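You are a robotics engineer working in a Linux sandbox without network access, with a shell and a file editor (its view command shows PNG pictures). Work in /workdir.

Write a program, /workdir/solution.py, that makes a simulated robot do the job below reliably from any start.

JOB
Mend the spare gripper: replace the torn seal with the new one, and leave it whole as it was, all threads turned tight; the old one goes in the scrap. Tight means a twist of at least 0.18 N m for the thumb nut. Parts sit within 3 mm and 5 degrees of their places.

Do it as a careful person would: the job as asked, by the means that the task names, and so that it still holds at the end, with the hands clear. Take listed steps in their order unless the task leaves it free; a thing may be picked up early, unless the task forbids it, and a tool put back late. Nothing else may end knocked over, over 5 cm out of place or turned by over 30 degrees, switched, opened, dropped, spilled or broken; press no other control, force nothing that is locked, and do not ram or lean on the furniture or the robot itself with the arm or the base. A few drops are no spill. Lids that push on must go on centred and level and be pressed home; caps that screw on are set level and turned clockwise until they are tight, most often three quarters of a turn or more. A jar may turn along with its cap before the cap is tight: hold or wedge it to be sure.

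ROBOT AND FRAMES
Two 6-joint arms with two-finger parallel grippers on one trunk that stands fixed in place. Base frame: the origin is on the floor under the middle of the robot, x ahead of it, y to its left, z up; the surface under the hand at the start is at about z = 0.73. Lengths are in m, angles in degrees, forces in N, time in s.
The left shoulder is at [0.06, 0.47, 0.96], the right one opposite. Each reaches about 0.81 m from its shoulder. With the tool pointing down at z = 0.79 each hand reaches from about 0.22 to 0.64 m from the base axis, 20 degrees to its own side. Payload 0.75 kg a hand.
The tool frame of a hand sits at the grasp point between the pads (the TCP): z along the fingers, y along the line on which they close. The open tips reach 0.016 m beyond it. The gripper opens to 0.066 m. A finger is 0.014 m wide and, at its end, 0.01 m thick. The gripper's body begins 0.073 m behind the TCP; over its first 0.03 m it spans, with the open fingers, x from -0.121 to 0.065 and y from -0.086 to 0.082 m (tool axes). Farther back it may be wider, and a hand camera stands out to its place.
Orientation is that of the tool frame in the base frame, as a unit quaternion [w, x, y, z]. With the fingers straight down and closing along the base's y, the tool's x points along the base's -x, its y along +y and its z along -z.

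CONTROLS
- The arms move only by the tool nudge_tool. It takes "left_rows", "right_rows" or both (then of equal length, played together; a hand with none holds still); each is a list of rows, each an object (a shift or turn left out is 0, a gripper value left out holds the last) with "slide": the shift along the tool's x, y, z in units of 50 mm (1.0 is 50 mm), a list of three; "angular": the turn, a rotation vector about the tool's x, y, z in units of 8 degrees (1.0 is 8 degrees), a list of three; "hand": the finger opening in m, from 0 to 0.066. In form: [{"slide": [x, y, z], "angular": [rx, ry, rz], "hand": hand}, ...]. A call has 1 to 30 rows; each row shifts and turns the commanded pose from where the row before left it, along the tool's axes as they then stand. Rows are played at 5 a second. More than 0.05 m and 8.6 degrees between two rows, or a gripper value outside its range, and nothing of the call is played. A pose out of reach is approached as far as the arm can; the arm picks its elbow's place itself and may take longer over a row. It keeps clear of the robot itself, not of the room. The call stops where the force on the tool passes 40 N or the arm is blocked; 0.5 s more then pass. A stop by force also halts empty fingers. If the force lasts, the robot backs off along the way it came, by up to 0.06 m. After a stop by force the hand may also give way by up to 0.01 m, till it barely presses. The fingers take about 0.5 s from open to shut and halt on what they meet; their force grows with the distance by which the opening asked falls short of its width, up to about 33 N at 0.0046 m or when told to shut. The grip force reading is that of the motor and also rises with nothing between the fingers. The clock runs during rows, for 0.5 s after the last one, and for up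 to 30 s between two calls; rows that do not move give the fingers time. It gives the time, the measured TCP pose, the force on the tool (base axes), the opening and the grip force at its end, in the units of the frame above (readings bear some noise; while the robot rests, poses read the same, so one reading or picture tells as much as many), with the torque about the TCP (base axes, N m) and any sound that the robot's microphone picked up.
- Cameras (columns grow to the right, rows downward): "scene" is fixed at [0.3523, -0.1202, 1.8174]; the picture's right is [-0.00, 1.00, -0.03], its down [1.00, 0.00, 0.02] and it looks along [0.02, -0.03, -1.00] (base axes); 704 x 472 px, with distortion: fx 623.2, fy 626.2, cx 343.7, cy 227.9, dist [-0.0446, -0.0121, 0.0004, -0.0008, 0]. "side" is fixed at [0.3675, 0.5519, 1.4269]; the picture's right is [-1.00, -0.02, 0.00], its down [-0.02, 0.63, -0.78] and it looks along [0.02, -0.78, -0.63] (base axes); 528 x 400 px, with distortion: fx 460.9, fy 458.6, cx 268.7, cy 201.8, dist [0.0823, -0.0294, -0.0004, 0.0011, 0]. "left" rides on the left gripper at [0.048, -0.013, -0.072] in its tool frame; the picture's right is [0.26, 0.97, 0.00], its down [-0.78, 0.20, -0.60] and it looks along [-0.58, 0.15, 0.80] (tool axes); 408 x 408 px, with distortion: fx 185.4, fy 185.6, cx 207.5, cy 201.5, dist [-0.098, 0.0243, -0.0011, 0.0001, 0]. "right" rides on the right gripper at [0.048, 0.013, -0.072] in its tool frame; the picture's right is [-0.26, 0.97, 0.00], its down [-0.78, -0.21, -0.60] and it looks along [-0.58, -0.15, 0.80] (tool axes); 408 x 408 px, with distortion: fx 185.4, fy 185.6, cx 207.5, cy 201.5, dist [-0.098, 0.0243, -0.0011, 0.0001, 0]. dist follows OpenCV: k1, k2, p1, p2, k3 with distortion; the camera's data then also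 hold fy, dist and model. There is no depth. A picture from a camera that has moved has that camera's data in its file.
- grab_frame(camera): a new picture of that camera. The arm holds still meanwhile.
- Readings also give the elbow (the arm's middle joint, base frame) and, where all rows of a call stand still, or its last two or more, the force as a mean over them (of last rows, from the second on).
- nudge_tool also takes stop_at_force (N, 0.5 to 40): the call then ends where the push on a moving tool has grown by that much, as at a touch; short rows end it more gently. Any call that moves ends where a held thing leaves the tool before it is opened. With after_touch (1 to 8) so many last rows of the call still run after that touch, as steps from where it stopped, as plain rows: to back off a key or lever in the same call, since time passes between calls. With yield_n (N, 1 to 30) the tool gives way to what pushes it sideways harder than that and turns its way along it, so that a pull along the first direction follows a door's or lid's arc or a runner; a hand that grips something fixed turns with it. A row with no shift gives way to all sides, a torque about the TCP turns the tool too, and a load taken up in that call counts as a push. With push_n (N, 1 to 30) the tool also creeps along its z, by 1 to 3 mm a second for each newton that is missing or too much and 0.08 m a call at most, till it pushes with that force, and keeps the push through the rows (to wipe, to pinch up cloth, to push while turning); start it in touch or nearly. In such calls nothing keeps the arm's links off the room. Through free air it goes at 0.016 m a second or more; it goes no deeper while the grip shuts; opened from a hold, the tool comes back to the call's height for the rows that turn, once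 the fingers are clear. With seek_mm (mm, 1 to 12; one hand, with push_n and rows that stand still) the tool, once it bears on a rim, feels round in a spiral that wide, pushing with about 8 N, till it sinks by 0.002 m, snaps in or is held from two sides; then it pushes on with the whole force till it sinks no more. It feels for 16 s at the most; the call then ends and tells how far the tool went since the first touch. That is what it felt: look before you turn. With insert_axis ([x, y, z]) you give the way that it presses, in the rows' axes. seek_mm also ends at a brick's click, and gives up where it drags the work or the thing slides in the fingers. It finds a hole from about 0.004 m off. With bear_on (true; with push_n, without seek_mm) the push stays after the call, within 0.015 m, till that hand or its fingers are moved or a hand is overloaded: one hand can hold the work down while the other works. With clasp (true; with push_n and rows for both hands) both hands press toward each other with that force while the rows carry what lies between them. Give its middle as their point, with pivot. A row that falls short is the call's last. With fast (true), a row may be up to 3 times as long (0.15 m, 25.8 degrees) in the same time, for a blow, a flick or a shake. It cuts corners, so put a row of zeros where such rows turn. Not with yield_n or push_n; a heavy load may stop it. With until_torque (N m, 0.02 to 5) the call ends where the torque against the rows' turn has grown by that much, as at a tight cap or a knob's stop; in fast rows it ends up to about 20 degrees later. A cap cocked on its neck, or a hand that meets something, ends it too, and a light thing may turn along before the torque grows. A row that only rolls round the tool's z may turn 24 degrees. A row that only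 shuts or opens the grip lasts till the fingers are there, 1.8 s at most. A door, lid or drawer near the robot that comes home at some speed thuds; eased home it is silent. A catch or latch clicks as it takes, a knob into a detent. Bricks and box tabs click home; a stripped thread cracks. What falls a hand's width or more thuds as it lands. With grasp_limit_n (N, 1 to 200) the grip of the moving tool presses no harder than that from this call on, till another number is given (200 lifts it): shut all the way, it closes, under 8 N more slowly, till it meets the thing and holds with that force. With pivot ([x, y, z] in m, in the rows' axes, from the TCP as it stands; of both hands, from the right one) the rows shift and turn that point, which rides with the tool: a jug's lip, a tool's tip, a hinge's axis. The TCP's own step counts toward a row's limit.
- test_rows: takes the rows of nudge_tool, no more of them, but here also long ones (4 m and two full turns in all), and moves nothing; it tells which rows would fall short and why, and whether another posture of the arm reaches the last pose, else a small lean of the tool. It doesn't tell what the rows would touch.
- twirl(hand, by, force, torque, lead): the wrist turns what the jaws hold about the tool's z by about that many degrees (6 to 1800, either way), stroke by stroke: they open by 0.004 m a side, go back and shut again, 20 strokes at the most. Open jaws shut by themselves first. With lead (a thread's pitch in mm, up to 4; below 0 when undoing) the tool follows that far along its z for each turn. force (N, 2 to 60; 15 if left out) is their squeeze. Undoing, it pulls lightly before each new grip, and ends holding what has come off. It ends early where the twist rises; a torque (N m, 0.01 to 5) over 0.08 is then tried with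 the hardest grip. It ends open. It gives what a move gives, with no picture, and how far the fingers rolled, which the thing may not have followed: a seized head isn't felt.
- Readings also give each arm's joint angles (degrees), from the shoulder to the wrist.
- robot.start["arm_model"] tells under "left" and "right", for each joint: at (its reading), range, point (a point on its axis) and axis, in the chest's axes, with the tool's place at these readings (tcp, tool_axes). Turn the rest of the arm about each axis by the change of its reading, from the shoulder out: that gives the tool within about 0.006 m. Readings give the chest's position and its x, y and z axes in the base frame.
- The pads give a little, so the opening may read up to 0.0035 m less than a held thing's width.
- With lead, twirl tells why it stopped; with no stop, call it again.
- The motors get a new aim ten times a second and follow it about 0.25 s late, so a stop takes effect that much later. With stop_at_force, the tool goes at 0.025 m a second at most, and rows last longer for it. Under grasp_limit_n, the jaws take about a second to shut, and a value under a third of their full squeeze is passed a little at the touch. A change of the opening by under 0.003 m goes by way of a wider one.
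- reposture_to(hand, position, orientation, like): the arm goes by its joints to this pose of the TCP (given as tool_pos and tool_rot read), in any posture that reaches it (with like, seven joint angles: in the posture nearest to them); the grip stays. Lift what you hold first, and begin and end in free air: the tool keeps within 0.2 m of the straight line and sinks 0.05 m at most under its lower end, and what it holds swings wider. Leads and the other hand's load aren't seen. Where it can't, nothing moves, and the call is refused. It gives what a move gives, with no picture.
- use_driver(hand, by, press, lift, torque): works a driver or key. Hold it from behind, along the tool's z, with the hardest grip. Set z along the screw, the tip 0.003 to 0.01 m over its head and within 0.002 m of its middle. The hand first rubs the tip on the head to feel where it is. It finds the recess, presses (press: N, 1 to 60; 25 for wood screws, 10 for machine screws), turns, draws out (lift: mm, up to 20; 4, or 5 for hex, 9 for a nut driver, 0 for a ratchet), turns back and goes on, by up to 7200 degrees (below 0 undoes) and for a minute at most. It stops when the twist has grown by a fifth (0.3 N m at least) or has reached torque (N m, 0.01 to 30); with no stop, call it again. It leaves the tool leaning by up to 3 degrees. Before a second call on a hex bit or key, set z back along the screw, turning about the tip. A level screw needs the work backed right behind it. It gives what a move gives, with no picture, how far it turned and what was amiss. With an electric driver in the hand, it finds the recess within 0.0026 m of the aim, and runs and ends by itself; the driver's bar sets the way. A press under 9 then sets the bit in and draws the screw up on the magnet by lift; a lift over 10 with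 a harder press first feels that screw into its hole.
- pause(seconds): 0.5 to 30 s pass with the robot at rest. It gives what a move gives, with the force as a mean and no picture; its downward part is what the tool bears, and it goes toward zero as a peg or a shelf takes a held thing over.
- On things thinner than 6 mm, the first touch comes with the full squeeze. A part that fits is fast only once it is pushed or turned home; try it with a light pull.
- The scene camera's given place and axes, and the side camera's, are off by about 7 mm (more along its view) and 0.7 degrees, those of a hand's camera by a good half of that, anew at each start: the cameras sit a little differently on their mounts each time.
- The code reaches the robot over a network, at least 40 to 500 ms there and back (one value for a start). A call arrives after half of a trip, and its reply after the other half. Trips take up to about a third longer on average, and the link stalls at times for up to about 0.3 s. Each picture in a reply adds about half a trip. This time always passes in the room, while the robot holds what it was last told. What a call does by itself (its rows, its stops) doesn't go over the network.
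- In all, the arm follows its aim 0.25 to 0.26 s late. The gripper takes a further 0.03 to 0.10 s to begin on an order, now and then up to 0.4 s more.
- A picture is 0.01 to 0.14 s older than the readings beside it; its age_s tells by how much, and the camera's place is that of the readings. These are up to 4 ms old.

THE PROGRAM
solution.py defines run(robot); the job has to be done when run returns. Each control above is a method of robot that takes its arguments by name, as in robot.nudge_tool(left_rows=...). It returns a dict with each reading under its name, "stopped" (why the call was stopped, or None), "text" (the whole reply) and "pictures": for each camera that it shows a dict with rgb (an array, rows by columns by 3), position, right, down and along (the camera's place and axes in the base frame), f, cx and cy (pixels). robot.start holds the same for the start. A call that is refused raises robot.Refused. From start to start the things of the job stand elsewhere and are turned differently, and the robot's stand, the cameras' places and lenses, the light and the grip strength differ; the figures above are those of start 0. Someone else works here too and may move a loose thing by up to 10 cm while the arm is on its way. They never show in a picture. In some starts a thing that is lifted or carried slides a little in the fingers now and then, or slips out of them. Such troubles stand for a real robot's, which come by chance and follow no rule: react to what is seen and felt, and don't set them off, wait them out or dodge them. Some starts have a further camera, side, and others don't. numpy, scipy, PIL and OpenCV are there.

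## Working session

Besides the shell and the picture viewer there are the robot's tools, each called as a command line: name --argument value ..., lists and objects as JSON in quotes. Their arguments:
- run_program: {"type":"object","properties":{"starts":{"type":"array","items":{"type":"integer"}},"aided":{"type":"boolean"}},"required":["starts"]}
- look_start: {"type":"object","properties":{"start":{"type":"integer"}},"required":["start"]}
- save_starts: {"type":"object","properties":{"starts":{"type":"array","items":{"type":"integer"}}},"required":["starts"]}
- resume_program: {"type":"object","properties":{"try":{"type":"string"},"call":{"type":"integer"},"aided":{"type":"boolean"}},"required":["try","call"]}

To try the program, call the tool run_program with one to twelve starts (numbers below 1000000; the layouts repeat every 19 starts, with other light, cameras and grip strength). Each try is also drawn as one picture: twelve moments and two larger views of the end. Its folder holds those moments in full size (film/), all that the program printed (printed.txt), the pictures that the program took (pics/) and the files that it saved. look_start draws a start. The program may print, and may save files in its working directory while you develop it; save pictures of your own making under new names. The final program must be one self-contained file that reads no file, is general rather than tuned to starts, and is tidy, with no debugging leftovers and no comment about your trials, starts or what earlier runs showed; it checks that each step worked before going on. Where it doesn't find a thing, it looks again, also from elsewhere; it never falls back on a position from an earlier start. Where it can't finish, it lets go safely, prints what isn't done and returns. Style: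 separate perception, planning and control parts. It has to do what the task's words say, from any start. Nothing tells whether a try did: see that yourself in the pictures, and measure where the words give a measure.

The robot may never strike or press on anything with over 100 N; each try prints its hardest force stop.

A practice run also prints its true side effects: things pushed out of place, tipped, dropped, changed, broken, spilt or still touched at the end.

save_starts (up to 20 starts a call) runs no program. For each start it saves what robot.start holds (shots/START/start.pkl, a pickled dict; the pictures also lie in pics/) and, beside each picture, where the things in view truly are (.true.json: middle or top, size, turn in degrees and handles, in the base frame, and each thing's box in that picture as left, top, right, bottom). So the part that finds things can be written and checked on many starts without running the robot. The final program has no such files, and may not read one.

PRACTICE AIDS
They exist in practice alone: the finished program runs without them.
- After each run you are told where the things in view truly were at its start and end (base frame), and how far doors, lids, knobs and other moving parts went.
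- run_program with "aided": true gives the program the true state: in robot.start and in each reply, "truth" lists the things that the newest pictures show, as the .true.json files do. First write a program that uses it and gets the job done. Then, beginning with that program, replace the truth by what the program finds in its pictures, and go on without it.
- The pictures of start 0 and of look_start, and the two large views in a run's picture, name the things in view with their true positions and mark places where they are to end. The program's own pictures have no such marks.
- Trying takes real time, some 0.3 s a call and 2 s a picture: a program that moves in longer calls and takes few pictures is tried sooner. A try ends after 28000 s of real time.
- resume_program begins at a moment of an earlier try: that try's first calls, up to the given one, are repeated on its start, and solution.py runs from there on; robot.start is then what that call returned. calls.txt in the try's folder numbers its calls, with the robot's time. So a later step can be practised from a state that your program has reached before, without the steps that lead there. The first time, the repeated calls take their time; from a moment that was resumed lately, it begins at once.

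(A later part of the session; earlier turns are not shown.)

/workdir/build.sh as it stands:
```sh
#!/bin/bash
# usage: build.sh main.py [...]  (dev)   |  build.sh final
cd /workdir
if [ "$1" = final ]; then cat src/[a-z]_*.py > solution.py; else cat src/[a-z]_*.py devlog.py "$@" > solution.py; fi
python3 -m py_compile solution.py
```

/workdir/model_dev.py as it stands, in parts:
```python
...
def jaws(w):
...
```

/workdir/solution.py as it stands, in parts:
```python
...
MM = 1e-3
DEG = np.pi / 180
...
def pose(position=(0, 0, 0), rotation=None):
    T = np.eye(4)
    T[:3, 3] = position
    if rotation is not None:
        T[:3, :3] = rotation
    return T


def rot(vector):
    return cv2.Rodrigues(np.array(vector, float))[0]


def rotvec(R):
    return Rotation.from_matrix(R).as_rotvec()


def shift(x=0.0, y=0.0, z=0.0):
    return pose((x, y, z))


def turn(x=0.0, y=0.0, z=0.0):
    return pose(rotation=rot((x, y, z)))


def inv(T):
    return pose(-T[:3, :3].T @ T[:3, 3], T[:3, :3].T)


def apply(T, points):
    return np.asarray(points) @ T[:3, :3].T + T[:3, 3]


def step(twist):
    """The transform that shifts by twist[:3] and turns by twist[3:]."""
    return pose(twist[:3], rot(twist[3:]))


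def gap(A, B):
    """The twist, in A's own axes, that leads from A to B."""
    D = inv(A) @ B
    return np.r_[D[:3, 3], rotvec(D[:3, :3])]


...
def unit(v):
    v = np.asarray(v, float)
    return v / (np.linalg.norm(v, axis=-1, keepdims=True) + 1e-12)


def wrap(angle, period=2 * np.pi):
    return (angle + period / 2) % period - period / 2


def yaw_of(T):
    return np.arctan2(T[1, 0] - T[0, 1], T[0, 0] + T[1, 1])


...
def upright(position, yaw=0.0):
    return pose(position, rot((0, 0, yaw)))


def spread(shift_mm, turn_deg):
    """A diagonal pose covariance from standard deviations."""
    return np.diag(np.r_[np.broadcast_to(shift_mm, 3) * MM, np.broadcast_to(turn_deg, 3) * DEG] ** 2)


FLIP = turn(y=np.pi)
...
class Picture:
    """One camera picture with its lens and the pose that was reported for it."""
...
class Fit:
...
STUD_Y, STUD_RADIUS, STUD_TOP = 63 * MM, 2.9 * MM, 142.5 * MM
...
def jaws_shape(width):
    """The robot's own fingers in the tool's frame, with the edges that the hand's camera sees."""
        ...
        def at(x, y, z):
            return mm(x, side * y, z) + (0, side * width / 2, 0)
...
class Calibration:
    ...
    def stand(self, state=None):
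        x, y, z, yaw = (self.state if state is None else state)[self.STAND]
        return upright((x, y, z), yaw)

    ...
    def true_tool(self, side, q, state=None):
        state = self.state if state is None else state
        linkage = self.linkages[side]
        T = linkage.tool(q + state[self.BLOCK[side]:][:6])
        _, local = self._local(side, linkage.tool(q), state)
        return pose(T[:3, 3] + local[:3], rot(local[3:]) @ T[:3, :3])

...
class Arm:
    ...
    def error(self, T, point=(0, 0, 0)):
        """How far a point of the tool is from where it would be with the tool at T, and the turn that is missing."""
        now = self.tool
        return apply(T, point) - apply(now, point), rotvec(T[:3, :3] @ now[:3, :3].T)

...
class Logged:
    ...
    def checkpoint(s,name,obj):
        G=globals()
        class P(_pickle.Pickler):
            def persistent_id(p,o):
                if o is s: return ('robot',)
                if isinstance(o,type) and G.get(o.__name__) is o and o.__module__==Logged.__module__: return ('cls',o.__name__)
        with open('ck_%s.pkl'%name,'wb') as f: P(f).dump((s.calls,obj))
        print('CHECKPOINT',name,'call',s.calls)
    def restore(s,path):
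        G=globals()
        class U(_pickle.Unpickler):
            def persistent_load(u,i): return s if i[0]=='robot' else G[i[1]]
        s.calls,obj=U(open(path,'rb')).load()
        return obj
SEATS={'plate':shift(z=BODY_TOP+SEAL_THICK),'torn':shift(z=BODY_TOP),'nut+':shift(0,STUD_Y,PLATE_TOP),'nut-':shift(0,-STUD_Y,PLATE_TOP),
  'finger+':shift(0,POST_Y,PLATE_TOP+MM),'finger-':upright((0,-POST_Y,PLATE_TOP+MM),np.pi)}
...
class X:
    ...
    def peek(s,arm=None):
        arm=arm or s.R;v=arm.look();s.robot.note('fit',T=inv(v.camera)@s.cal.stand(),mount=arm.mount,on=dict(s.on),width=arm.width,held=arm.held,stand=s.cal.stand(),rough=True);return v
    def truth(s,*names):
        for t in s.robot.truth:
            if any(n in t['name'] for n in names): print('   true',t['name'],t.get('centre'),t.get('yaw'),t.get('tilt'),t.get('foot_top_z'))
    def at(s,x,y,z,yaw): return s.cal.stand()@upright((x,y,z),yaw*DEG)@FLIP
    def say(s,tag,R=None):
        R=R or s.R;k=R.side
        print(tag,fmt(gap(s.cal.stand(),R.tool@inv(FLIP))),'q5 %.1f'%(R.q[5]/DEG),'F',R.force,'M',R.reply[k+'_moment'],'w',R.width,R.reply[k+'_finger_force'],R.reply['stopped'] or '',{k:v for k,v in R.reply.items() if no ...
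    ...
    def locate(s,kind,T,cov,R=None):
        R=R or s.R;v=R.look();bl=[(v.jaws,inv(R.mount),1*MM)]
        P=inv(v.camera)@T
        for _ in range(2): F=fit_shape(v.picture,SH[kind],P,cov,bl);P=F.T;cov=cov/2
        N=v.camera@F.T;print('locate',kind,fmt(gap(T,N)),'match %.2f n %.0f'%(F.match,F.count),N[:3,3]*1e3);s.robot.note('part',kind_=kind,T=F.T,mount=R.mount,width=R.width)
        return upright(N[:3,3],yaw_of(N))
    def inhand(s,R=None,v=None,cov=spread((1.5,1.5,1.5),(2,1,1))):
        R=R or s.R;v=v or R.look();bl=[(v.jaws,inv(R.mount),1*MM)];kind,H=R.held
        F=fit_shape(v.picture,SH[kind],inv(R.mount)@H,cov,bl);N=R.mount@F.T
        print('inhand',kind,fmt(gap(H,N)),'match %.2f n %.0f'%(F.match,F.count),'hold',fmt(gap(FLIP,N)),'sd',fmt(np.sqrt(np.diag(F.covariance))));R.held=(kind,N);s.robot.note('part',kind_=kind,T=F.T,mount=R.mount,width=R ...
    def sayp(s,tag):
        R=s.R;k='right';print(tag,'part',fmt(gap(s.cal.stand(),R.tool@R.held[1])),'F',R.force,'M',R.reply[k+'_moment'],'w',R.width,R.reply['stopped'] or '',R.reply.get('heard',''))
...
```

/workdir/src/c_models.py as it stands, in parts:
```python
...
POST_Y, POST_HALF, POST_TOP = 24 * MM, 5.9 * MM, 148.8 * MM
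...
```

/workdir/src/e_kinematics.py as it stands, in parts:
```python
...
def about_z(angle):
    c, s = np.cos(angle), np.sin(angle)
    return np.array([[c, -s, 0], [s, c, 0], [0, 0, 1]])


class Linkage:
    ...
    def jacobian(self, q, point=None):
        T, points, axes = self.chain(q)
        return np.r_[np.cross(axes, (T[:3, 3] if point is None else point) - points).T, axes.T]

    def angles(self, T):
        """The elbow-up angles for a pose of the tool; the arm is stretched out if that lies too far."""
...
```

View /workdir/tmp/m.png

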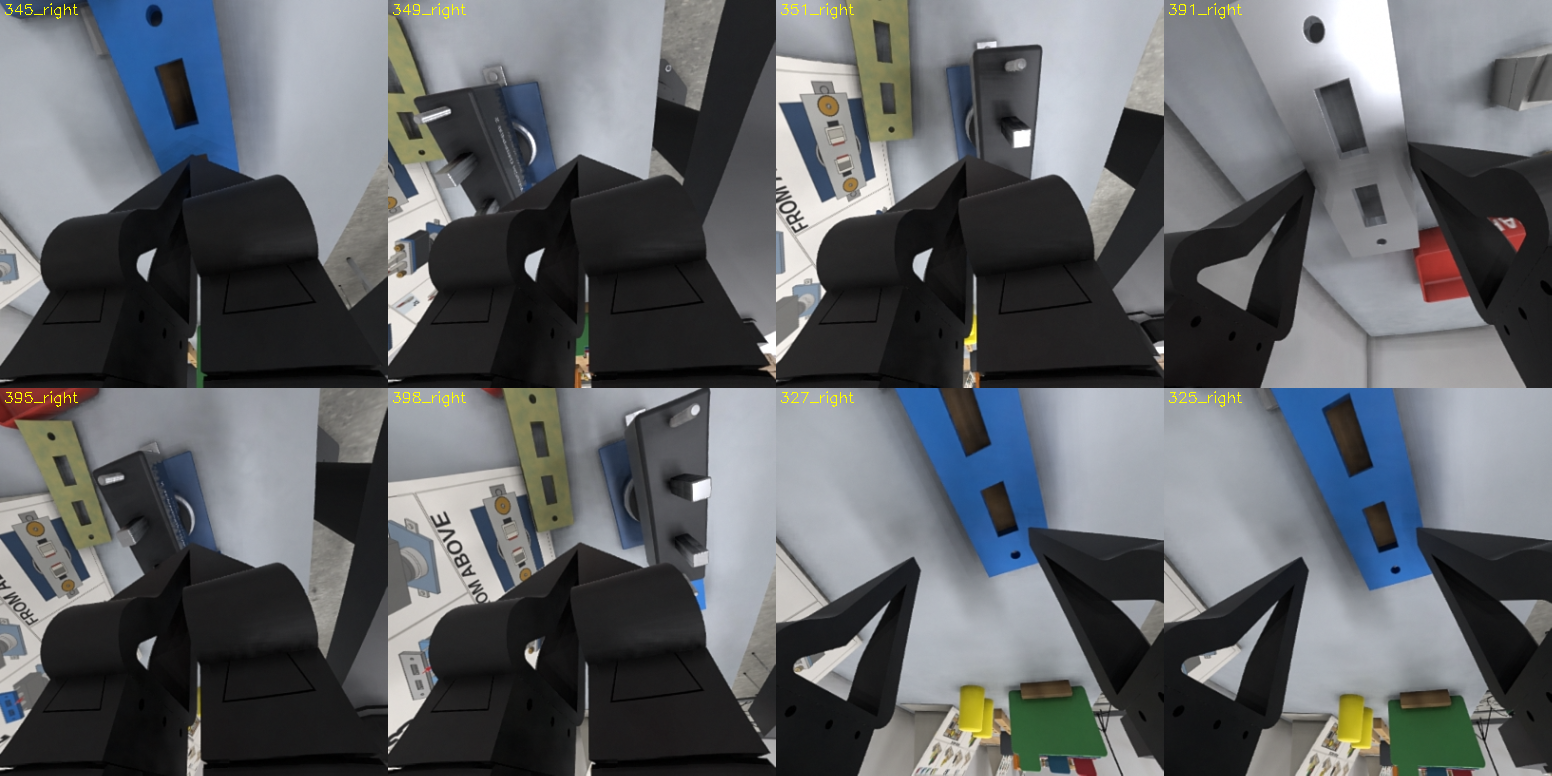

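```bash
cd /workdir; cat > src/g_arm.py <<'E'


# ----------------------------------------------------------------------------
# Control: one arm
# ----------------------------------------------------------------------------

class Trouble(Exception):
    """A step did not work."""


class Slipped(Trouble):
    """The held thing has left the jaws."""


def reading_pose(reply, side):
    w, x, y, z = reply[side + "_tool_rot"]
    return pose(reply[side + "_tool_pos"], Rotation.from_quat([x, y, z, w]).as_matrix())


class View:
    """A hand camera's picture, with the arm's angles and the jaws that stand in its way."""

    def __init__(self, arm, picture):
        self.arm, self.picture = arm, picture
        self.q = arm.linkage.angles(picture.reported @ inv(arm.given_mount))
        self.jaws = jaws_shape(arm.width)

    @property
    def camera(self):
        return self.arm.calibration.true_tool(self.arm.side, self.q) @ self.arm.mount


class Friction:
    """Learns how far each joint's command must lie from its reading: by its sag, and by its play either way."""

    DRIFT = np.array([0.03, 0.2, 0.12, 0.04, 0.05, 0.04]) * DEG

    def __init__(self):
        self.state = np.array([[0, -0.45, 0, 0, 0, 0], [0.17, 0.8, 0.36, 0.18, 0.22, 0.2]]).T * DEG
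        self.least, self.most = self.state[:, 1] * 0.5, self.state[:, 1] * 1.8
        self.covariance = np.array([np.diag([0.6 * play, 0.25 * play]) ** 2 for play in self.state[:, 1]])

    def lead(self, way):
        return self.state[:, 0] + way * self.state[:, 1]

    def learn(self, way, short, travel):
        """Takes in how far each joint fell short of its aim after a move in free air."""
        self.covariance[:, 0, 0] += self.DRIFT ** 2 * (0.15 + min(travel / (15 * DEG), 2))
        for k in np.flatnonzero(np.abs(way) == 1):
            slope, P = np.array([1, way[k]]), self.covariance[k]
            gain = P @ slope / (slope @ P @ slope + (0.05 * DEG) ** 2)
            self.state[k] += gain * np.clip(short[k], -self.state[k, 1], self.state[k, 1])
            self.covariance[k] = P - np.outer(gain, slope @ P)
        self.state[:, 1] = np.clip(self.state[:, 1], self.least, self.most)
        self.state[:, 0] = np.clip(self.state[:, 0], -1.2 * self.most, 1.2 * self.most)


class Arm:
    """Moves one hand to true poses in spite of its joints' offsets, sag and friction."""

    def __init__(self, robot, side, linkage, calibration):
        self.robot, self.side, self.linkage, self.calibration = robot, side, linkage, calibration
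        self.reply = robot.start
        self.command = reading_pose(self.reply, side)
        self.given_mount = inv(self.command) @ Picture(robot.start["pictures"][side]).reported
        self.mount = self.given_mount
        self.friction = Friction()
        self.held = None
        self.heard = []

    @property
    def q(self):
        return self.linkage.angles(reading_pose(self.reply, self.side))

    @property
    def tool(self):
        return self.calibration.true_tool(self.side, self.q)

    @property
    def width(self):
        return self.reply[self.side + "_gripper_width"]

    @property
    def force(self):
        return np.array(self.reply[self.side + "_wrist_force"])

    @property
    def twist(self):
        """The torque that resists a clockwise roll."""
        return -self.command[:3, 2] @ self.reply[self.side + "_moment"]

    def angles_for(self, T):
        return self.calibration.angles_for(self.side, T)

    def look(self):
        return View(self, Picture(self.robot.grab_frame(camera=self.side)["pictures"][self.side]))

    def send(self, rows, **options):
        """Plays rows of (twist, opening); returns why the arm stopped early, if it did."""
        for first in range(0, len(rows), 30):
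            batch = []
            for move, opening in rows[first:first + 30]:
                batch.append({"slide": (move[:3] / 0.05).tolist(), "angular": (move[3:] / (8 * DEG)).tolist()})
                if opening is not None:
                    batch[-1]["hand"] = float(opening)
                self.command = self.command @ step(move)
            self.reply = self.robot.nudge_tool(**{self.side + "_rows": batch}, **options)
            self.heard.append(self.reply.get("heard") or "")
            if self.reply["stopped"]:
                self.command = reading_pose(self.reply, self.side)
            if self.held and (self.width < 0.006 or "left the tool" in (self.reply["stopped"] or "")):
                raise Slipped()
            if self.reply["stopped"]:
                return self.reply["stopped"]
        return None

    def rows_to(self, aims, opening=None):
        """The rows that command these angles one after another."""
        rows, here = [], self.command
        for q in aims:
            target = self.linkage.tool(q)
            whole = gap(here, target)
            parts = int(np.ceil(max(np.linalg.norm(whole[:3]) / 0.048, np.linalg.norm(whole[3:]) / (8.4 * DEG), 1e-6)))
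            for remaining in range(parts, 0, -1):
                move = gap(here, target) / remaining
                rows.append((move, None if rows else opening))
                here = here @ step(move)
        return rows

    def follow(self, path, opening=None, free=True, **options):
        """Runs along a list of angles, leading each joint by its friction, and relaxes at the end."""
        start = here = self.q
        way, aims = np.zeros(6), []
        for q in path:
            way, here = np.clip(way + (q - here) / (0.05 * DEG), -1, 1), q
            aims.append(q + self.friction.lead(way))
        stopped = self.send(self.rows_to([*aims, aims[-1], aims[-1], here + self.friction.lead(0)], opening), **options)
        if free and not stopped:
            self.friction.learn(way, here - self.q, np.abs(here - start)[:3].max())
        return stopped

    def glide(self, *poses, pace=0.03, **options):
        """Moves the tool through the poses on straight lines, with eased corners and ends."""
        track = trace(self.tool, poses, self.angles_for, pace)
        return self.follow(eased(np.array([self.q, *map(self.angles_for, track)])), **options)

    def relax(self, opening=None):
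        """Takes the push off the hand where it stands, and then sets the jaws."""
        rows = self.rows_to([self.q + self.friction.lead(0)])
        self.send(rows if opening is None else [*rows, (np.zeros(6), opening), (np.zeros(6), None)])

    def grip(self, opening):
        self.send([(np.zeros(6), opening), (np.zeros(6), None)])
        return self.width

    def roll(self, angle, rate=22 * DEG, **options):
        count = int(np.ceil(abs(angle) / rate))
        return self.send([(np.r_[np.zeros(5), angle / count], None)] * count, **options)

    def lever(self, point):
        """How a point of the tool moves, and the tool turns, with each joint."""
        return self.linkage.jacobian(self.q, apply(reading_pose(self.reply, self.side), point))

    def settle(self, T, point=(0, 0, 0), across=1.0 * MM, height=1.5 * MM, spin=1.0 * DEG, tries=4):
        """Brings a point of the tool to where it is with the tool at T, by the shoulder and the wrist if they can."""
        for left in range(tries, -1, -1):
            now = self.tool
            miss = np.r_[apply(T, point) - apply(now, point), rotvec(T[:3, :3] @ now[:3, :3].T)]
            sideways, askew = np.linalg.norm(miss[:2]), np.linalg.norm(miss[3:5]) > 1.6 * DEG
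            if sideways < across and abs(miss[2]) < height and abs(miss[5]) < spin and not askew:
                return True
            if not left:
                return False
            change = self.angles_for(T) - self.q
            if not askew and sideways < 3 * MM and abs(miss[2]) < 6 * MM:
                used = [True, True, abs(miss[2]) > 0.8 * height, abs(miss[5]) > 0.6 * spin]
                joints, axes = np.array([3, 4, 1, 5])[used], np.array([0, 1, 2, 5])[used]
                change = np.zeros(6)
                change[joints] = np.linalg.lstsq(self.lever(point)[np.ix_(axes, joints)], miss[axes], rcond=None)[0]
            if self.follow([self.q + change]):
                return False

    def lifted(self, T, height):
        """The pose from which the shoulder alone lowers the tool by that height to T."""
        q = self.angles_for(T)
        q[1] += height / self.linkage.jacobian(q)[2, 1]
        return self.calibration.true_tool(self.side, q)

    def sink(self, depth):
        """Lowers the tool by the shoulder alone, so that the other joints' friction cannot bend its way."""
        change = np.eye(6)[1] * -depth / self.lever(np.zeros(3))[2, 1]
        return self.follow([self.q + part * change for part in (0.25, 0.5, 0.75, 1)], free=False)
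E
cat >> src/e_kinematics.py <<'E'


def lean_and_yaw(T):
    """Splits a tool's turn into a yaw about the upright and a lean from pointing straight down."""
    axis = np.cross((0, 0, -1), T[:3, 2])
    lean = unit(axis) * np.arctan2(np.linalg.norm(axis), -T[2, 2])
    return lean, yaw_of(turn(*-lean) @ T @ inv(FLIP))


def trace(start, poses, angles_for, pace):
    """Poses a row apart on straight lines through the given ones, rolling the way that the wrist allows."""
    track = []
    for end in poses:
        (lean0, yaw0), (lean1, yaw1) = lean_and_yaw(start), lean_and_yaw(end)
        joints = angles_for(end) - angles_for(start)
        spin = joints[0] - joints[5] + wrap(yaw1 - yaw0 - joints[0] + joints[5])
        line = end[:3, 3] - start[:3, 3]
        count = max(np.linalg.norm(line) / pace, np.hypot(spin, 1.5 * np.linalg.norm(lean1 - lean0)) / (7.8 * DEG))
        for part in np.linspace(0, 1, int(np.ceil(count + 1e-9)) + 1)[1:]:
            R = rot(lean0 + part * (lean1 - lean0)) @ about_z(yaw0 + part * spin) @ FLIP[:3, :3]
            track.append(pose(start[:3, 3] + part * line, R))
        start = end
    return track


def eased(path):
    """The path without its first point, smoothed so that it starts and ends gently."""
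    padded = np.r_[path[:1], path, path[-1:], path[-1:]]
    return (padded[:-3] + 2 * padded[1:-2] + 2 * padded[2:-1] + padded[3:])[:-1].tolist() and \
        np.r_[(padded[:-3] + 2 * padded[1:-2] + 2 * padded[2:-1] + padded[3:]) / 6, path[-1:]]
E
python3 - <<'E'
s=open('/workdir/src/e_kinematics.py').read()
i=s.index('    padded = np.r_')
s=s[:i]+'''    padded = np.r_[path[:1], path, path[-1:], path[-1:]]
    return (padded[:-2] + padded[1:-1] + padded[2:]) / 3
'''
s=s.replace('The path without its first point, smoothed so','The path smoothed so')
open('/workdir/src/e_kinematics.py','w').write(s)
E
cat > exp4.py <<'E'
def main(robot):
    s=robot.restore('/workdir/runs/007_start0/ck_s8.pkl');R,at=s.R,s.at
    R.friction=Friction();R.heard=[]
    def fr(): print('    friction',R.friction.state.T.ravel()/DEG)
    def settle(*a,**k):
        n=robot.calls;ok=R.settle(*a,**k);print('    settle',ok,robot.calls-n)
    N=lambda z,yaw=-90:at(0,-STUD_Y,z,yaw)
    R.glide(N(.156),pace=.004);settle(N(.156));R.grip(0);s.say('shut')
    R.held=('nut',inv(R.tool)@s.cal.stand()@shift(z=.006)@SEATS['nut-']);del s.on['nut-']
    R.glide(N(.185),pace=.006);R.glide(N(.185,90));R.glide(N(.170,90),pace=.005);v=s.look();s.inhand(v=v);fr()
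    H=R.held[1];H=pose(H[:3,3],FLIP[:3,:3]);R.held=('nut',H)
    def aim(z,yaw): return s.cal.stand()@upright((0,-STUD_Y,z),yaw*DEG)@inv(H)
    for k in range(3):
        T=R.lifted(aim(STUD_TOP,90),.004);R.glide(T,pace=.004);s.sayp('glided');settle(T,H[:3,3],across=.0005,spin=5*DEG);s.sayp('above')
        R.sink((R.tool@H)[2,3]-.73-.1365);s.sayp('  sunk');s.peek();s.truth('nut')
        if k<2: R.glide(shift(z=.03)@R.tool,pace=.005,free=False);s.sayp('  lifted');R.glide(aim(.16,90),pace=.005);v=s.look();s.inhand(v=v);H=pose(R.held[1][:3,3],FLIP[:3,:3]);R.held=('nut',H)
    fr();R.held=None
    robot.checkpoint('nuton',s)
    total=0
    def back(): R.relax(.036);R.roll(-(R.q[5]+135*DEG));R.grip(0)
    for k in range(14):
        if k:
            back()
        s.say('gripped')
        if total<5.0*360:
            a=135*DEG-R.q[5];R.roll(a);total+=a/DEG;s.say('rolled %d'%total)
            if k%2==0: s.peek();s.truth('nut')
        else:
            for j in range(18):
                R.roll(15*DEG,rate=7.5*DEG);total+=15;s.say('rolled %d'%total)
                if R.twist>.11: break
            else: continue
            break
    robot.checkpoint('snug',s);s.peek();s.truth('nut')
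    for j in range(14):
        if R.q[5]>150*DEG: back()
        R.roll(6*DEG);s.say('more');
        if j%2: s.peek();s.truth('nut')
        if R.twist>.34: break
    R.relax(.036);R.glide(shift(z=.04)@R.tool,pace=.006);s.on['nut-']=SEATS['nut-'];robot.checkpoint('tight',s)
    F=upright((.318,-.327,.73),np.pi);yaw=0
    R.glide(shift(z=.03)@R.tool,upright((.318,-.327,.96),0)@FLIP,upright((.318,-.327,.83),0)@FLIP,opening=.044)
    F=s.locate('finger',upright((.318,-.327,.73),np.pi/2),spread(4,(1,1,4)));robot.checkpoint('overfinger',s)
E
grep -n "gripper finger" runs/007_start0/printed.txt runs/006_start0/printed.txt | head -4; grep -n "^def main" -A14 runs/006_start0/solution.py | head -30
```

```text
runs/006_start0/printed.txt:9:   true gripper finger [0.314, -0.328, 0.769] 179.0 0 [0.73, 0.808]
runs/006_start0/printed.txt:10:   true gripper finger [0.414, -0.153, 0.901] 90.0 0 [0.862, 0.94]
runs/006_start0/printed.txt:17:   true gripper finger [0.314, -0.328, 0.769] 179.0 0 [0.73, 0.808]
runs/006_start0/printed.txt:18:   true gripper finger [0.315, -0.417, 0.769] 180.0 0 [0.73, 0.808]
886:def main(robot):
887-    s=X(robot);s.setup();s.fingers();R,at=s.R,s.at
888-    print(R.linkage.limits/DEG)
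889-    R.glide(at(0,-STUD_Y,.22,0),.03,hand=.036);s.look()
890-    R.glide(at(0,-STUD_Y,.20,-90),.03);s.look();s.say('above')
891-    G=at(0,-STUD_Y,.151,-90);R.glide(G,.008);R.settle(G);s.look();R.settle(G);s.say('at nut')
892-    robot.checkpoint('nut',s)
893-    for k in range(5):
894-        R.grip(0);s.say('shut')
895-        for j in range(3):
896-            s.roll(-90*DEG);s.say('rolled');s.peek();s.truth('nut')
897-        R.grip(.035);s.say('open');s.peek();s.truth('nut')
898-        s.roll(270*DEG);s.say('back')
899-        robot.checkpoint('s%d'%k,s)
```

```bash
cd /workdir; python3 - <<'E'
s=open('exp4.py').read()
i=s.index("    F=s.locate('finger'")
s=s[:i]+'''    F=s.locate('finger',upright((.318,-.327,.73),-np.pi/2),spread(4,(1,1,4)));robot.checkpoint('overfinger',s)
    G=F@upright((0,-.003,.044),np.pi/2)@FLIP
    R.glide(G,pace=.008);settle(G);R.grip(0);s.say('shut');R.held=('finger',inv(R.tool)@F);s.inhand()
    def fin(z): return s.cal.stand()@shift(0,POST_Y,z)@inv(R.held[1])
    R.glide(shift(z=.2)@R.tool,fin(.2),fin(.175));v=s.look();s.inhand(v=v)
    T=R.lifted(fin(POST_TOP),.004);R.glide(T,pace=.005);v=s.look();s.inhand(v=v);T=R.lifted(fin(POST_TOP),.004);settle(T,R.held[1][:3,3],across=.0005);s.sayp('above')
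    robot.checkpoint('fingerabove',s)
    R.sink(.010);s.sayp('sunk');s.peek();s.truth('finger')
    for z in (.138,.135,.132,.129,.126,.123):
        R.glide(fin(z),pace=.003,free=False);s.sayp('down %.3f'%z);s.peek();s.truth('finger')
        if 'click' in R.heard[-1]: break
    R.relax();s.sayp('relaxed');s.inhand();robot.checkpoint('fingeron',s)
    R.glide(shift(z=.002)@R.tool,pace=.003,free=False);s.sayp('pull2')
    R.held=None;R.relax(.04);R.glide(shift(z=.06)@R.tool,pace=.008);s.on['finger+']=SEATS['finger+'];s.look();s.truth('finger')
'''
open('exp4.py','w').write(s)
E
./build.sh expbase.py exp4.py
```

```text
(no output)
```

resume_program --try "runs/007_start0" --call 126 --aided true

```text
start 0: the program ran to its end; ended at 398 s after 127 calls; force stops 0; side effects: none; picture: runs/012_start0/film.png
truly, at the start (base frame, m): seal middle [0.376, 0.017, 0.749], turned -83.0 degrees; cover plate middle [0.414, -0.13, 0.856], turned -90.0 degrees; thumb nut middle [0.414, -0.067, 0.869], turned -90.0 degrees; gripper finger middle [0.414, -0.107, 0.901], turned -90.0 degrees; thumb nut middle [0.414, -0.193, 0.869], turned -90.0 degrees; gripper finger middle [0.414, -0.153, 0.901], turned 90.0 degrees; torn seal middle [0.414, -0.13, 0.847], turned -90.0 degrees; scrap top [0.504, -0.4, 0.733], turned -90.0 degrees; seal block middle [0.376, 0.017, 0.737], turned -83.0 degrees
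truly, at the end (base frame, m): seal middle [0.376, 0.017, 0.749], turned -83.0 degrees; cover plate middle [0.414, -0.13, 0.856], turned -90.0 degrees; thumb nut middle [0.414, -0.067, 0.869], turned -90.0 degrees; gripper finger middle [0.414, -0.107, 0.902], turned -90.0 degrees; thumb nut middle [0.414, -0.193, 0.869], turned -38.0 degrees; gripper finger middle [0.316, -0.417, 0.769], turned 179.0 degrees; torn seal middle [0.414, -0.13, 0.847], turned -90.0 degrees; scrap top [0.504, -0.4, 0.733], turned -90.0 degrees; seal block middle [0.376, 0.017, 0.737], turned -83.0 degrees; garnish board middle [0.349, 0.445, 0.803], turned 0.0 degrees; leaflet middle [0.675, -0.026, 0.863], turned -104.0 degrees; garnish board middle [0.349, 0.49, 0.803], turned 0.0 degrees; garnish board middle [0.349, 0.535, 0.803], turned 0.0 degrees; board block middle [0.349, 0.49, 0.743], turned -90.0 degrees; beaker middle [0.514, 0.445, 0.771], turned 90.0 degrees; scrap tray middle [0.504, -0.4, 0.745], turned -90.0 degrees
]
    settle False 4
above part [   1.0   23.8  152.7 |   0.4  -0.4  -0.1] F [-1.1 -0.7 -0.9] M [0.02, -0.1, 0.02] w 0.0248  
CHECKPOINT fingerabove call 233
sunk part [  -0.2   22.7  144.2 |  -0.3   0.4  -0.2] F [-1.4 -1.8 -1.3] M [0.12, -0.12, -0.01] w 0.0249  
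   true gripper finger [0.414, -0.11, 0.914] -89.0 4 [0.874, 0.954]
   true gripper finger [0.316, -0.417, 0.769] 179.0 0 [0.73, 0.808]
down 0.138 part [   1.1   23.3  140.1 |  -0.1  -0.1  -0.3] F [1.5 1.2 0.6] M [-0.1, 0.1, -0.01] w 0.0249  
   true gripper finger [0.415, -0.109, 0.91] -90.0 3 [0.87, 0.95]
   true gripper finger [0.316, -0.417, 0.769] 179.0 0 [0.73, 0.808]
down 0.135 part [   1.4   24.1  137.7 |  -0.0  -0.2  -0.3] F [-1.4 -0.6 -1.4] M [0.05, -0.03, -0.01] w 0.0246  
   true gripper finger [0.415, -0.109, 0.907] -90.0 3 [0.867, 0.947]
   true gripper finger [0.316, -0.417, 0.769] 179.0 0 [0.73, 0.808]
down 0.132 part [   0.6   24.0  134.3 |  -0.1  -0.1  -0.4] F [-2.6 -3.4 -1. ] M [0.11, -0.12, -0.02] w 0.0246  
   true gripper finger [0.414, -0.109, 0.904] -90.0 3 [0.864, 0.943]
   true gripper finger [0.316, -0.417, 0.769] 179.0 0 [0.73, 0.808]
down 0.129 part [   0.8   24.1  132.7 |   0.0  -0.2  -0.3] F [ 1.3 -0.1 -0.3] M [0.03, -0.03, 0.02] w 0.0246  
   true gripper finger [0.414, -0.109, 0.902] -90.0 3 [0.863, 0.942]
   true gripper finger [0.316, -0.417, 0.769] 179.0 0 [0.73, 0.808]
down 0.126 part [   0.7   25.1  131.6 |   0.2  -0.3  -0.2] F [1.4 2.4 4.5] M [-0.15, 0.12, 0.04] w 0.0246  snap
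   true gripper finger [0.414, -0.107, 0.901] -90.0 0 [0.862, 0.94]
   true gripper finger [0.316, -0.417, 0.769] 179.0 0 [0.73, 0.808]
down 0.123 part [   0.8   25.4  131.5 |   0.5  -0.3  -0.2] F [-1.1 -1.3  5. ] M [0.01, 0.11, 0.0] w 0.0246  
   true gripper finger [0.414, -0.107, 0.901] -90.0 0 [0.862, 0.94]
   true gripper finger [0.316, -0.417, 0.769] 179.0 0 [0.73, 0.808]
relaxed part [   0.5   24.9  133.5 |   0.3  -0.2  -0.2] F [-3.1 -2.5 -1.8] M [0.06, -0.07, 0.01] w 0.0246  pop
inhand finger [  -0.1   -0.2    0.3 |  -0.2   0.2  -0.2] match 0.81 n 181 hold [   2.8   -0.0  -43.7 |   0.5   0.0 -91.2] sd [   0.1    0.2    0.2 |   0.2   0.1   0.4]
CHECKPOINT fingeron call 249
pull2 part [   0.6   25.0  137.3 |   0.1   0.1  -0.6] F [-0.6 -1.6 -2. ] M [0.11, -0.07, 0.02] w 0.0246  
look 253 [  -0.6    0.3   -0.5 |   0.1   0.2   0.0] match 0.87 n 526
   true gripper finger [0.414, -0.107, 0.902] -90.0 0 [0.863, 0.941]
   true gripper finger [0.316, -0.417, 0.769] 179.0 0 [0.73, 0.808]
```

```bash
cd /workdir; cut -c1-175 runs/012_start0/printed.txt | grep -v '0.414, -0.067, 0.869' | sed "s/{'time': //" | head -130
```

```text
    settle True 2
shut [   0.0  -62.8  155.5 |  -0.3   0.5 -90.1] q5 131.8 F [3.  1.4 0.9] M [-0.05, 0.15, 0.0] w 0.025 33.2  201.8}
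look 134 [  -0.5    0.7    0.1 |   0.0  -0.4  -0.1] match 0.91 n 394
inhand nut [  -0.1    1.4    0.6 |   0.2   0.0  -0.0] match 1.00 n 42 hold [  -1.3    0.0  -17.9 |   0.4  -0.3  90.1] sd [   0.2    0.4    0.5 |   1.3   0.9   1.0]
    friction [ 0.13 -0.56  0.18 -0.17 -0.25 -0.13  0.17  0.76  0.36  0.16  0.18  0.13]
glided part [   0.3  -61.8  144.2 |  -0.0  -0.3  90.0] F [ 2.1  2.1 -1.3] M [-0.11, 0.08, -0.02] w 0.0248  
    settle True 3
above part [   0.7  -62.2  147.0 |  -0.3  -0.6  90.1] F [ 2.4  1.1 -1.1] M [0.0, -0.13, 0.05] w 0.0248  
  sunk part [  -0.3  -62.8  141.1 |  -0.1   0.2  90.1] F [-1.8 -1.5  0. ] M [0.08, -0.11, 0.0] w 0.0248  
   true thumb nut [0.414, -0.193, 0.878] -8.0 0 [0.87, 0.887]
  lifted part [  -1.0  -63.7  170.8 |  -0.1   0.4  89.7] F [ 0.9 -0.2 -1. ] M [0.02, 0.05, -0.05] w 0.0248  
look 143 [  -0.1    0.1    0.0 |  -0.0  -0.0  -0.0] match 0.91 n 382
inhand nut [  -0.1   -0.1    0.1 |  -0.0   0.2  -0.0] match 1.00 n 42 hold [  -1.4   -0.0  -17.8 |  -0.0   0.2  -0.0] sd [   0.3    0.3    0.5 |   1.3   0.9   1.0]
glided part [  -0.1  -63.0  147.3 |  -0.1  -0.7  90.0] F [ 0.4 -0.3 -1.3] M [0.0, -0.08, 0.02] w 0.0248  
    settle True 1
above part [   0.7  -62.6  147.8 |  -0.3  -0.9  90.0] F [ 2.3  1.5 -1.1] M [-0.04, 0.12, 0.0] w 0.0248  
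  sunk part [   0.4  -63.3  137.7 |  -0.2   0.4  90.0] F [2.1 1.9 0.4] M [-0.15, 0.01, 0.02] w 0.0245  
   true thumb nut [0.414, -0.193, 0.875] -11.0 0 [0.867, 0.883]
  lifted part [  -0.1  -63.8  167.0 |  -0.2   0.6  89.8] F [-1.2 -1.3 -1.3] M [0.07, -0.12, -0.01] w 0.0245  
look 150 [   0.1    0.2   -0.1 |   0.0  -0.0   0.0] match 0.91 n 383
inhand nut [   0.5   -0.0   -0.2 |  -0.1   0.2  -0.0] match 1.00 n 42 hold [  -0.9   -0.1  -18.0 |  -0.1   0.2  -0.0] sd [   0.3    0.3    0.5 |   1.3   0.9   1.0]
glided part [   0.4  -62.4  146.8 |  -0.1  -0.5  89.9] F [ 1.   0.2 -0.7] M [-0.03, -0.07, 0.0] w 0.0245  
    settle True 0
above part [   0.4  -62.4  146.8 |  -0.1  -0.5  89.9] F [ 1.   0.2 -0.7] M [-0.03, -0.07, 0.0] w 0.0245  
  sunk part [   0.2  -63.3  137.7 |  -0.1   0.5  89.9] F [-0.1 -1.  -6.4] M [0.08, -0.21, 0.02] w 0.024  
   true thumb nut [0.414, -0.193, 0.875] -15.0 0 [0.867, 0.883]
    friction [ 0.09 -0.56  0.23 -0.13 -0.3  -0.15  0.17  0.73  0.37  0.14  0.19  0.13]
CHECKPOINT nuton call 153
gripped [   0.2  -62.4  155.8 |  -0.1   0.5  89.9] q5 -47.8 F [-0.1 -1.  -6.4] M [0.08, -0.21, 0.02] w 0.024 33.1  244.6}
rolled 182 [   0.0  -62.6  155.1 |  -0.4   0.2 -92.5] q5 134.5 F [ 1.7  0.3 -3.2] M [0.11, -0.07, 0.02] w 0.0241 32.7  247.3}
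   true thumb nut [0.414, -0.193, 0.874] 162.0 0 [0.866, 0.882]
gripped [   0.0  -62.5  155.1 |   0.5   0.2 177.0] q5 -135.0 F [1.6 1.5 0.2] M [-0.14, -0.01, 0.05] w 0.0247 32.7  253.9}
rolled 452 [   0.0  -62.4  154.4 |  -0.3   0.2 -92.5] q5 134.5 F [2.6 0.6 0.6] M [0.04, 0.0, -0.03] w 0.0247 32.7  257.1}
gripped [   0.1  -62.4  154.7 |   0.3   0.1 176.7] q5 -134.8 F [ 0.3  0.6 -0.5] M [0.03, -0.08, 0.02] w 0.0244 33.0  263.0}
rolled 722 [   0.0  -62.4  154.0 |  -0.0   0.0 -92.5] q5 134.5 F [ 2.9  2.4 -0.1] M [-0.05, 0.09, -0.01] w 0.0243 33.2  266.2}
   true thumb nut [0.414, -0.193, 0.873] -16.0 0 [0.865, 0.881]
gripped [   0.5  -62.4  154.1 |  -0.0   0.1 176.9] q5 -134.8 F [1.  0.9 0.4] M [-0.04, -0.08, 0.02] w 0.0249 33.2  272.0}
rolled 992 [  -0.1  -62.1  153.3 |   0.1   0.0 -92.0] q5 134.2 F [3.1 0.6 0.1] M [-0.08, 0.08, 0.01] w 0.0249 32.6  275.3}
gripped [  -0.2  -62.5  152.8 |  -0.2  -0.1 177.1] q5 -135.0 F [ 0.7  0.9 -0.3] M [0.06, -0.14, -0.03] w 0.0245 33.1  280.9}
rolled 1262 [  -0.1  -62.8  152.4 |   0.2   0.0 -92.4] q5 134.5 F [1.9 0.8 0.3] M [0.03, -0.03, -0.02] w 0.0244 32.9  284.2}
   true thumb nut [0.414, -0.193, 0.871] 165.0 0 [0.863, 0.879]
gripped [  -0.5  -62.5  152.2 |  -0.2  -0.3 177.0] q5 -135.0 F [ 1.2  1.3 -0.6] M [-0.09, -0.08, 0.01] w 0.0248 33.5  290.2}
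rolled 1532 [  -0.0  -63.1  151.7 |   0.2   0.1 -92.6] q5 134.6 F [2.2 0.8 0.7] M [-0.07, -0.06, 0.03] w 0.0248 33.2  293.6}
gripped [   0.0  -62.6  151.4 |  -0.5  -0.5 177.2] q5 -135.1 F [2.7 2.1 1.2] M [-0.27, 0.08, 0.01] w 0.0241 33.2  299.5}
rolled 1802 [  -0.2  -62.4  151.2 |   0.5   0.1 -92.6] q5 134.6 F [3.8 3.1 0.8] M [-0.04, 0.01, 0.0] w 0.0243 33.3  302.8}
   true thumb nut [0.414, -0.193, 0.87] -17.0 0 [0.862, 0.878]
gripped [  -0.6  -62.3  151.6 |  -0.3  -0.5 177.1] q5 -135.1 F [-2.3 -1.8 -0.2] M [0.06, -0.18, 0.0] w 0.025 33.2  308.8}
rolled 1817 [  -0.5  -62.2  151.5 |  -0.3  -0.4 162.9] q5 -120.8 F [2.8 1.1 0. ] M [-0.31, 0.08, 0.0] w 0.025 33.3  309.9}
rolled 1832 [  -0.4  -62.1  151.5 |  -0.3  -0.5 148.2] q5 -106.1 F [3.8 2.1 0.2] M [-0.4, 0.23, 0.07] w 0.025 32.1  310.9}
rolled 1847 [  -0.4  -62.1  151.6 |  -0.3  -0.4 132.8] q5 -90.7 F [2.1 1.4 0.6] M [-0.07, -0.05, 0.0] w 0.025 33.3  311.9}
rolled 1862 [  -0.3  -62.0  151.6 |  -0.2  -0.4 117.7] q5 -75.6 F [ 2.8  2.3 -0.2] M [-0.1, 0.09, 0.03] w 0.025 32.9  312.9}
rolled 1877 [  -0.1  -62.0  151.5 |  -0.2  -0.5 102.8] q5 -60.7 F [ 1.4  0.8 -1. ] M [0.07, -0.14, 0.02] w 0.025 33.2  314.0}
rolled 1892 [   0.1  -62.0  151.5 |  -0.1  -0.5  87.6] q5 -45.5 F [ 0.8  0.4 -0.6] M [0.01, 0.0, 0.02] w 0.025 33.4  315.0}
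rolled 1907 [   0.2  -62.0  151.5 |  -0.1  -0.6  72.9] q5 -30.7 F [1.5 0.7 0.5] M [-0.08, -0.02, -0.01] w 0.025 32.5  316.0}
rolled 1922 [   0.2  -62.0  151.5 |  -0.0  -0.5  57.9] q5 -15.8 F [1.8 3.  0. ] M [-0.07, -0.1, 0.04] w 0.025 32.5  317.0}
rolled 1937 [   0.3  -62.1  151.4 |   0.0  -0.5  42.9] q5 -0.7 F [1.8 1.4 0.5] M [-0.17, -0.12, 0.05] w 0.025 33.3  318.0}
rolled 1952 [   0.4  -62.2  151.4 |   0.2  -0.5  27.9] q5 14.2 F [ 0.2  0.9 -0.5] M [0.04, -0.21, -0.01] w 0.025 33.1  319.1}
rolled 1967 [   0.5  -62.2  151.4 |   0.1  -0.5  12.6] q5 29.6 F [ 3.9  2.2 -0.2] M [-0.31, 0.08, 0.01] w 0.025 33.0  320.3}
rolled 1982 [   0.4  -62.4  151.4 |   0.2  -0.5  -1.8] q5 44.0 F [4.6 3.2 0.2] M [-0.34, -0.13, 0.08] w 0.025 32.9  321.3}
rolled 1997 [   0.4  -62.5  151.2 |   0.3  -0.5 -17.1] q5 59.3 F [2.7 1.7 0.1] M [-0.36, -0.03, 0.09] w 0.025 32.8  322.4}
rolled 2012 [   0.3  -62.6  151.2 |   0.4  -0.3 -31.9] q5 74.0 F [4.7 2.7 0.4] M [-0.33, -0.02, 0.09] w 0.025 33.0  323.4}
rolled 2027 [   0.2  -62.7  151.2 |   0.4  -0.3 -47.2] q5 89.3 F [4.8 4.7 0.2] M [-0.22, 0.1, 0.04] w 0.025 32.7  324.6}
rolled 2042 [   0.0  -62.8  151.2 |   0.5  -0.2 -62.4] q5 104.5 F [ 1.7  2.  -0.6] M [0.06, -0.14, 0.01] w 0.025 32.8  325.6}
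rolled 2057 [  -0.1  -62.8  151.1 |   0.4  -0.1 -77.3] q5 119.3 F [ 3.8  2.3 -0.3] M [-0.11, -0.01, 0.05] w 0.025 32.6  326.6}
rolled 2072 [  -0.2  -62.8  151.1 |   0.5  -0.1 -92.1] q5 134.3 F [ 0.3 -0.2 -0.5] M [-0.09, -0.07, 0.07] w 0.0249 32.8  327.8}
gripped [   0.2  -62.5  150.8 |  -0.7  -0.5 176.9] q5 -134.9 F [2.5 1.8 0.4] M [-0.07, 0.01, -0.01] w 0.0245 33.4  333.6}
rolled 2087 [   0.1  -62.6  150.8 |  -0.8  -0.5 162.2] q5 -120.0 F [1.9 1.2 0.1] M [-0.08, -0.07, 0.04] w 0.0245 33.0  334.6}
rolled 2102 [   0.2  -62.7  150.8 |  -0.6  -0.5 147.6] q5 -105.4 F [ 4.8  1.7 -0.7] M [-0.25, 0.27, 0.06] w 0.0245 33.2  335.9}
rolled 2117 [   0.1  -62.8  150.7 |  -0.6  -0.6 132.3] q5 -90.2 F [0.7 0.4 0.3] M [0.03, -0.06, -0.02] w 0.0245 33.3  336.9}
rolled 2132 [   0.1  -62.8  150.7 |  -0.4  -0.5 117.4] q5 -75.2 F [1.5 1.1 0.2] M [0.03, -0.02, 0.02] w 0.0245 33.3  337.9}
rolled 2147 [   0.1  -62.8  150.7 |  -0.4  -0.5 102.7] q5 -60.5 F [1.7 0.5 0.4] M [0.01, 0.0, 0.08] w 0.0241 33.4  339.0}
rolled 2162 [   0.0  -62.8  150.7 |  -0.3  -0.5  87.8] q5 -45.6 F [ 0.2 -0.9 -2.4] M [-0.01, -0.08, 0.08] w 0.0241 32.9  340.2}
rolled 2177 [  -0.0  -62.8  150.6 |  -0.3  -0.6  73.6] q5 -31.3 F [ 2.1  1.5 -0.1] M [-0.14, 0.02, 0.18] w 0.0241 33.1  341.3}
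CHECKPOINT snug call 213
   true thumb nut [0.414, -0.193, 0.869] -27.0 0 [0.861, 0.877]
more [  -0.0  -62.8  150.6 |  -0.2  -0.5  68.4] q5 -26.2 F [ 1.3  0.7 -0.2] M [-0.08, -0.2, 0.31] w 0.0241 33.2  342.3}
more [  -0.1  -62.8  150.6 |  -0.3  -0.5  62.9] q5 -20.6 F [2.8 2.4 0.1] M [-0.07, -0.1, 0.43] w 0.0241 33.2  343.1}
   true thumb nut [0.414, -0.193, 0.869] -38.0 0 [0.861, 0.877]
CHECKPOINT tight call 219
locate finger [   1.1   -0.9   -1.0 |   0.1  -0.1   0.0] match 0.82 n 159 [ 317.09 -328.15  729.01]
CHECKPOINT overfinger call 221
    settle True 1
shut [ -99.7 -196.6   43.7 |  -0.2   0.0   1.0] q5 32.7 F [-0.5 -0.1 -0.1] M [0.02, 0.02, -0.03] w 0.0248 32.9  358.8}
inhand finger [  -0.8    0.0    0.6 |   0.5   0.0   0.0] match 0.88 n 180 hold [   3.0    0.0  -44.1 |   0.6  -0.2 -91.1] sd [   0.1    0.2    0.2 |   0.2   0.1   0.4]
look 227 [   0.0    0.7   -0.3 |   0.0   0.1  -0.0] match 0.91 n 282
inhand finger [   0.1   -0.1    0.1 |  -0.1  -0.1   0.0] match 0.81 n 181 hold [   2.8   -0.1  -44.0 |   0.4  -0.2 -91.1] sd [   0.1    0.2    0.2 |   0.2   0.1   0.4]
look 229 [  -0.0    0.1   -0.3 |   0.0   0.0   0.0] match 0.89 n 262
inhand finger [  -0.0    0.1    0.0 |   0.1   0.0   0.1] match 0.82 n 180 hold [   2.9   -0.1  -44.0 |   0.5  -0.3 -91.0] sd [   0.1    0.2    0.2 |   0.2   0.1   0.4]
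    settle False 4
above part [   1.0   23.8  152.7 |   0.4  -0.4  -0.1] F [-1.1 -0.7 -0.9] M [0.02, -0.1, 0.02] w 0.0248  
CHECKPOINT fingerabove call 233
sunk part [  -0.2   22.7  144.2 |  -0.3   0.4  -0.2] F [-1.4 -1.8 -1.3] M [0.12, -0.12, -0.01] w 0.0249  
   true gripper finger [0.414, -0.11, 0.914] -89.0 4 [0.874, 0.954]
   true gripper finger [0.316, -0.417, 0.769] 179.0 0 [0.73, 0.808]
down 0.138 part [   1.1   23.3  140.1 |  -0.1  -0.1  -0.3] F [1.5 1.2 0.6] M [-0.1, 0.1, -0.01] w 0.0249  
   true gripper finger [0.415, -0.109, 0.91] -90.0 3 [0.87, 0.95]
   true gripper finger [0.316, -0.417, 0.769] 179.0 0 [0.73, 0.808]
down 0.135 part [   1.4   24.1  137.7 |  -0.0  -0.2  -0.3] F [-1.4 -0.6 -1.4] M [0.05, -0.03, -0.01] w 0.0246  
   true gripper finger [0.415, -0.109, 0.907] -90.0 3 [0.867, 0.947]
   true gripper finger [0.316, -0.417, 0.769] 179.0 0 [0.73, 0.808]
down 0.132 part [   0.6   24.0  134.3 |  -0.1  -0.1  -0.4] F [-2.6 -3.4 -1. ] M [0.11, -0.12, -0.02] w 0.0246  
   true gripper finger [0.414, -0.109, 0.904] -90.0 3 [0.864, 0.943]
   true gripper finger [0.316, -0.417, 0.769] 179.0 0 [0.73, 0.808]
down 0.129 part [   0.8   24.1  132.7 |   0.0  -0.2  -0.3] F [ 1.3 -0.1 -0.3] M [0.03, -0.03, 0.02] w 0.0246  
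   true gripper finger [0.414, -0.109, 0.902] -90.0 3 [0.863, 0.942]
   true gripper finger [0.316, -0.417, 0.769] 179.0 0 [0.73, 0.808]
down 0.126 part [   0.7   25.1  131.6 |   0.2  -0.3  -0.2] F [1.4 2.4 4.5] M [-0.15, 0.12, 0.04] w 0.0246  snap
   true gripper finger [0.414, -0.107, 0.901] -90.0 0 [0.862, 0.94]
   true gripper finger [0.316, -0.417, 0.769] 179.0 0 [0.73, 0.808]
down 0.123 part [   0.8   25.4  131.5 |   0.5  -0.3  -0.2] F [-1.1 -1.3  5. ] M [0.01, 0.11, 0.0] w 0.0246  
   true gripper finger [0.414, -0.107, 0.901] -90.0 0 [0.862, 0.94]
   true gripper finger [0.316, -0.417, 0.769] 179.0 0 [0.73, 0.808]
relaxed part [   0.5   24.9  133.5 |   0.3  -0.2  -0.2] F [-3.1 -2.5 -1.8] M [0.06, -0.07, 0.01] w 0.0246  pop
inhand finger [  -0.1   -0.2    0.3 |  -0.2   0.2  -0.2] match 0.81 n 181 hold [   2.8   -0.0  -43.7 |   0.5   0.0 -91.2] sd [   0.1    0.2    0.2 |   0.2   0.1   0.4]
CHECKPOINT fingeron call 249
pull2 part [   0.6   25.0  137.3 |   0.1   0.1  -0.6] F [-0.6 -1.6 -2. ] M [0.11, -0.07, 0.02] w 0.0246  
look 253 [  -0.6    0.3   -0.5 |   0.1   0.2   0.0] match 0.87 n 526
   true gripper finger [0.414, -0.107, 0.902] -90.0 0 [0.863, 0.941]
   true gripper finger [0.316, -0.417, 0.769] 179.0 0 [0.73, 0.808]
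```

```bash
cd /workdir
cat > exp5.py <<'E'
def main(robot):
    s=robot.restore('/workdir/runs/012_start0/ck_snug.pkl');R,at=s.R,s.at
    for j in range(16):
        R.roll(6*DEG);s.say('more')
        if j%4==3: s.peek();s.truth('nut')
    R.relax(.036);R.glide(shift(z=.04)@R.tool,pace=.006);s.on['nut-']=SEATS['nut-']
    W=lambda x,y,z,yaw=0:upright((x,y,.73+z),yaw*DEG)@FLIP
    R.glide(shift(z=.03)@R.tool,W(.318,-.327,.23),W(.318,-.327,.1),opening=.044)
    F=s.locate('finger',upright((.318,-.327,.73),-np.pi/2),spread(4,(1,1,4)))
    for cycle in range(12):
        G=F@upright((0,-.003,.050),np.pi/2)@FLIP
        R.glide(G,pace=.008);R.settle(G,tries=2);R.grip(0);s.say('shut');R.held=('finger',inv(R.tool)@F);P=lambda x,y,z:upright((x,y,.73+z),-np.pi/2)@inv(R.held[1])
        try:
            R.glide(P(.318,-.327,.05),*[P(.33,-.33,.12),P(.31,-.35,.04),P(.34,-.31,.10),P(.30,-.33,.04)]*2,P(.318,-.327,.03),pace=.02);s.inhand(cov=spread((2,2,6),(4,2,2)))
            R.glide(P(.318,-.327,-.003),pace=.004,free=False);s.sayp('down')
        except Slipped:
            s.say('LOST');R.held=None;s.peek();s.truth('finger');break
        F=R.tool@R.held[1];F=upright((*F[:2,3],.729),yaw_of(F));R.held=None;R.relax(.044)
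E
./build.sh expbase.py exp5.py
```

```text
(no output)
```

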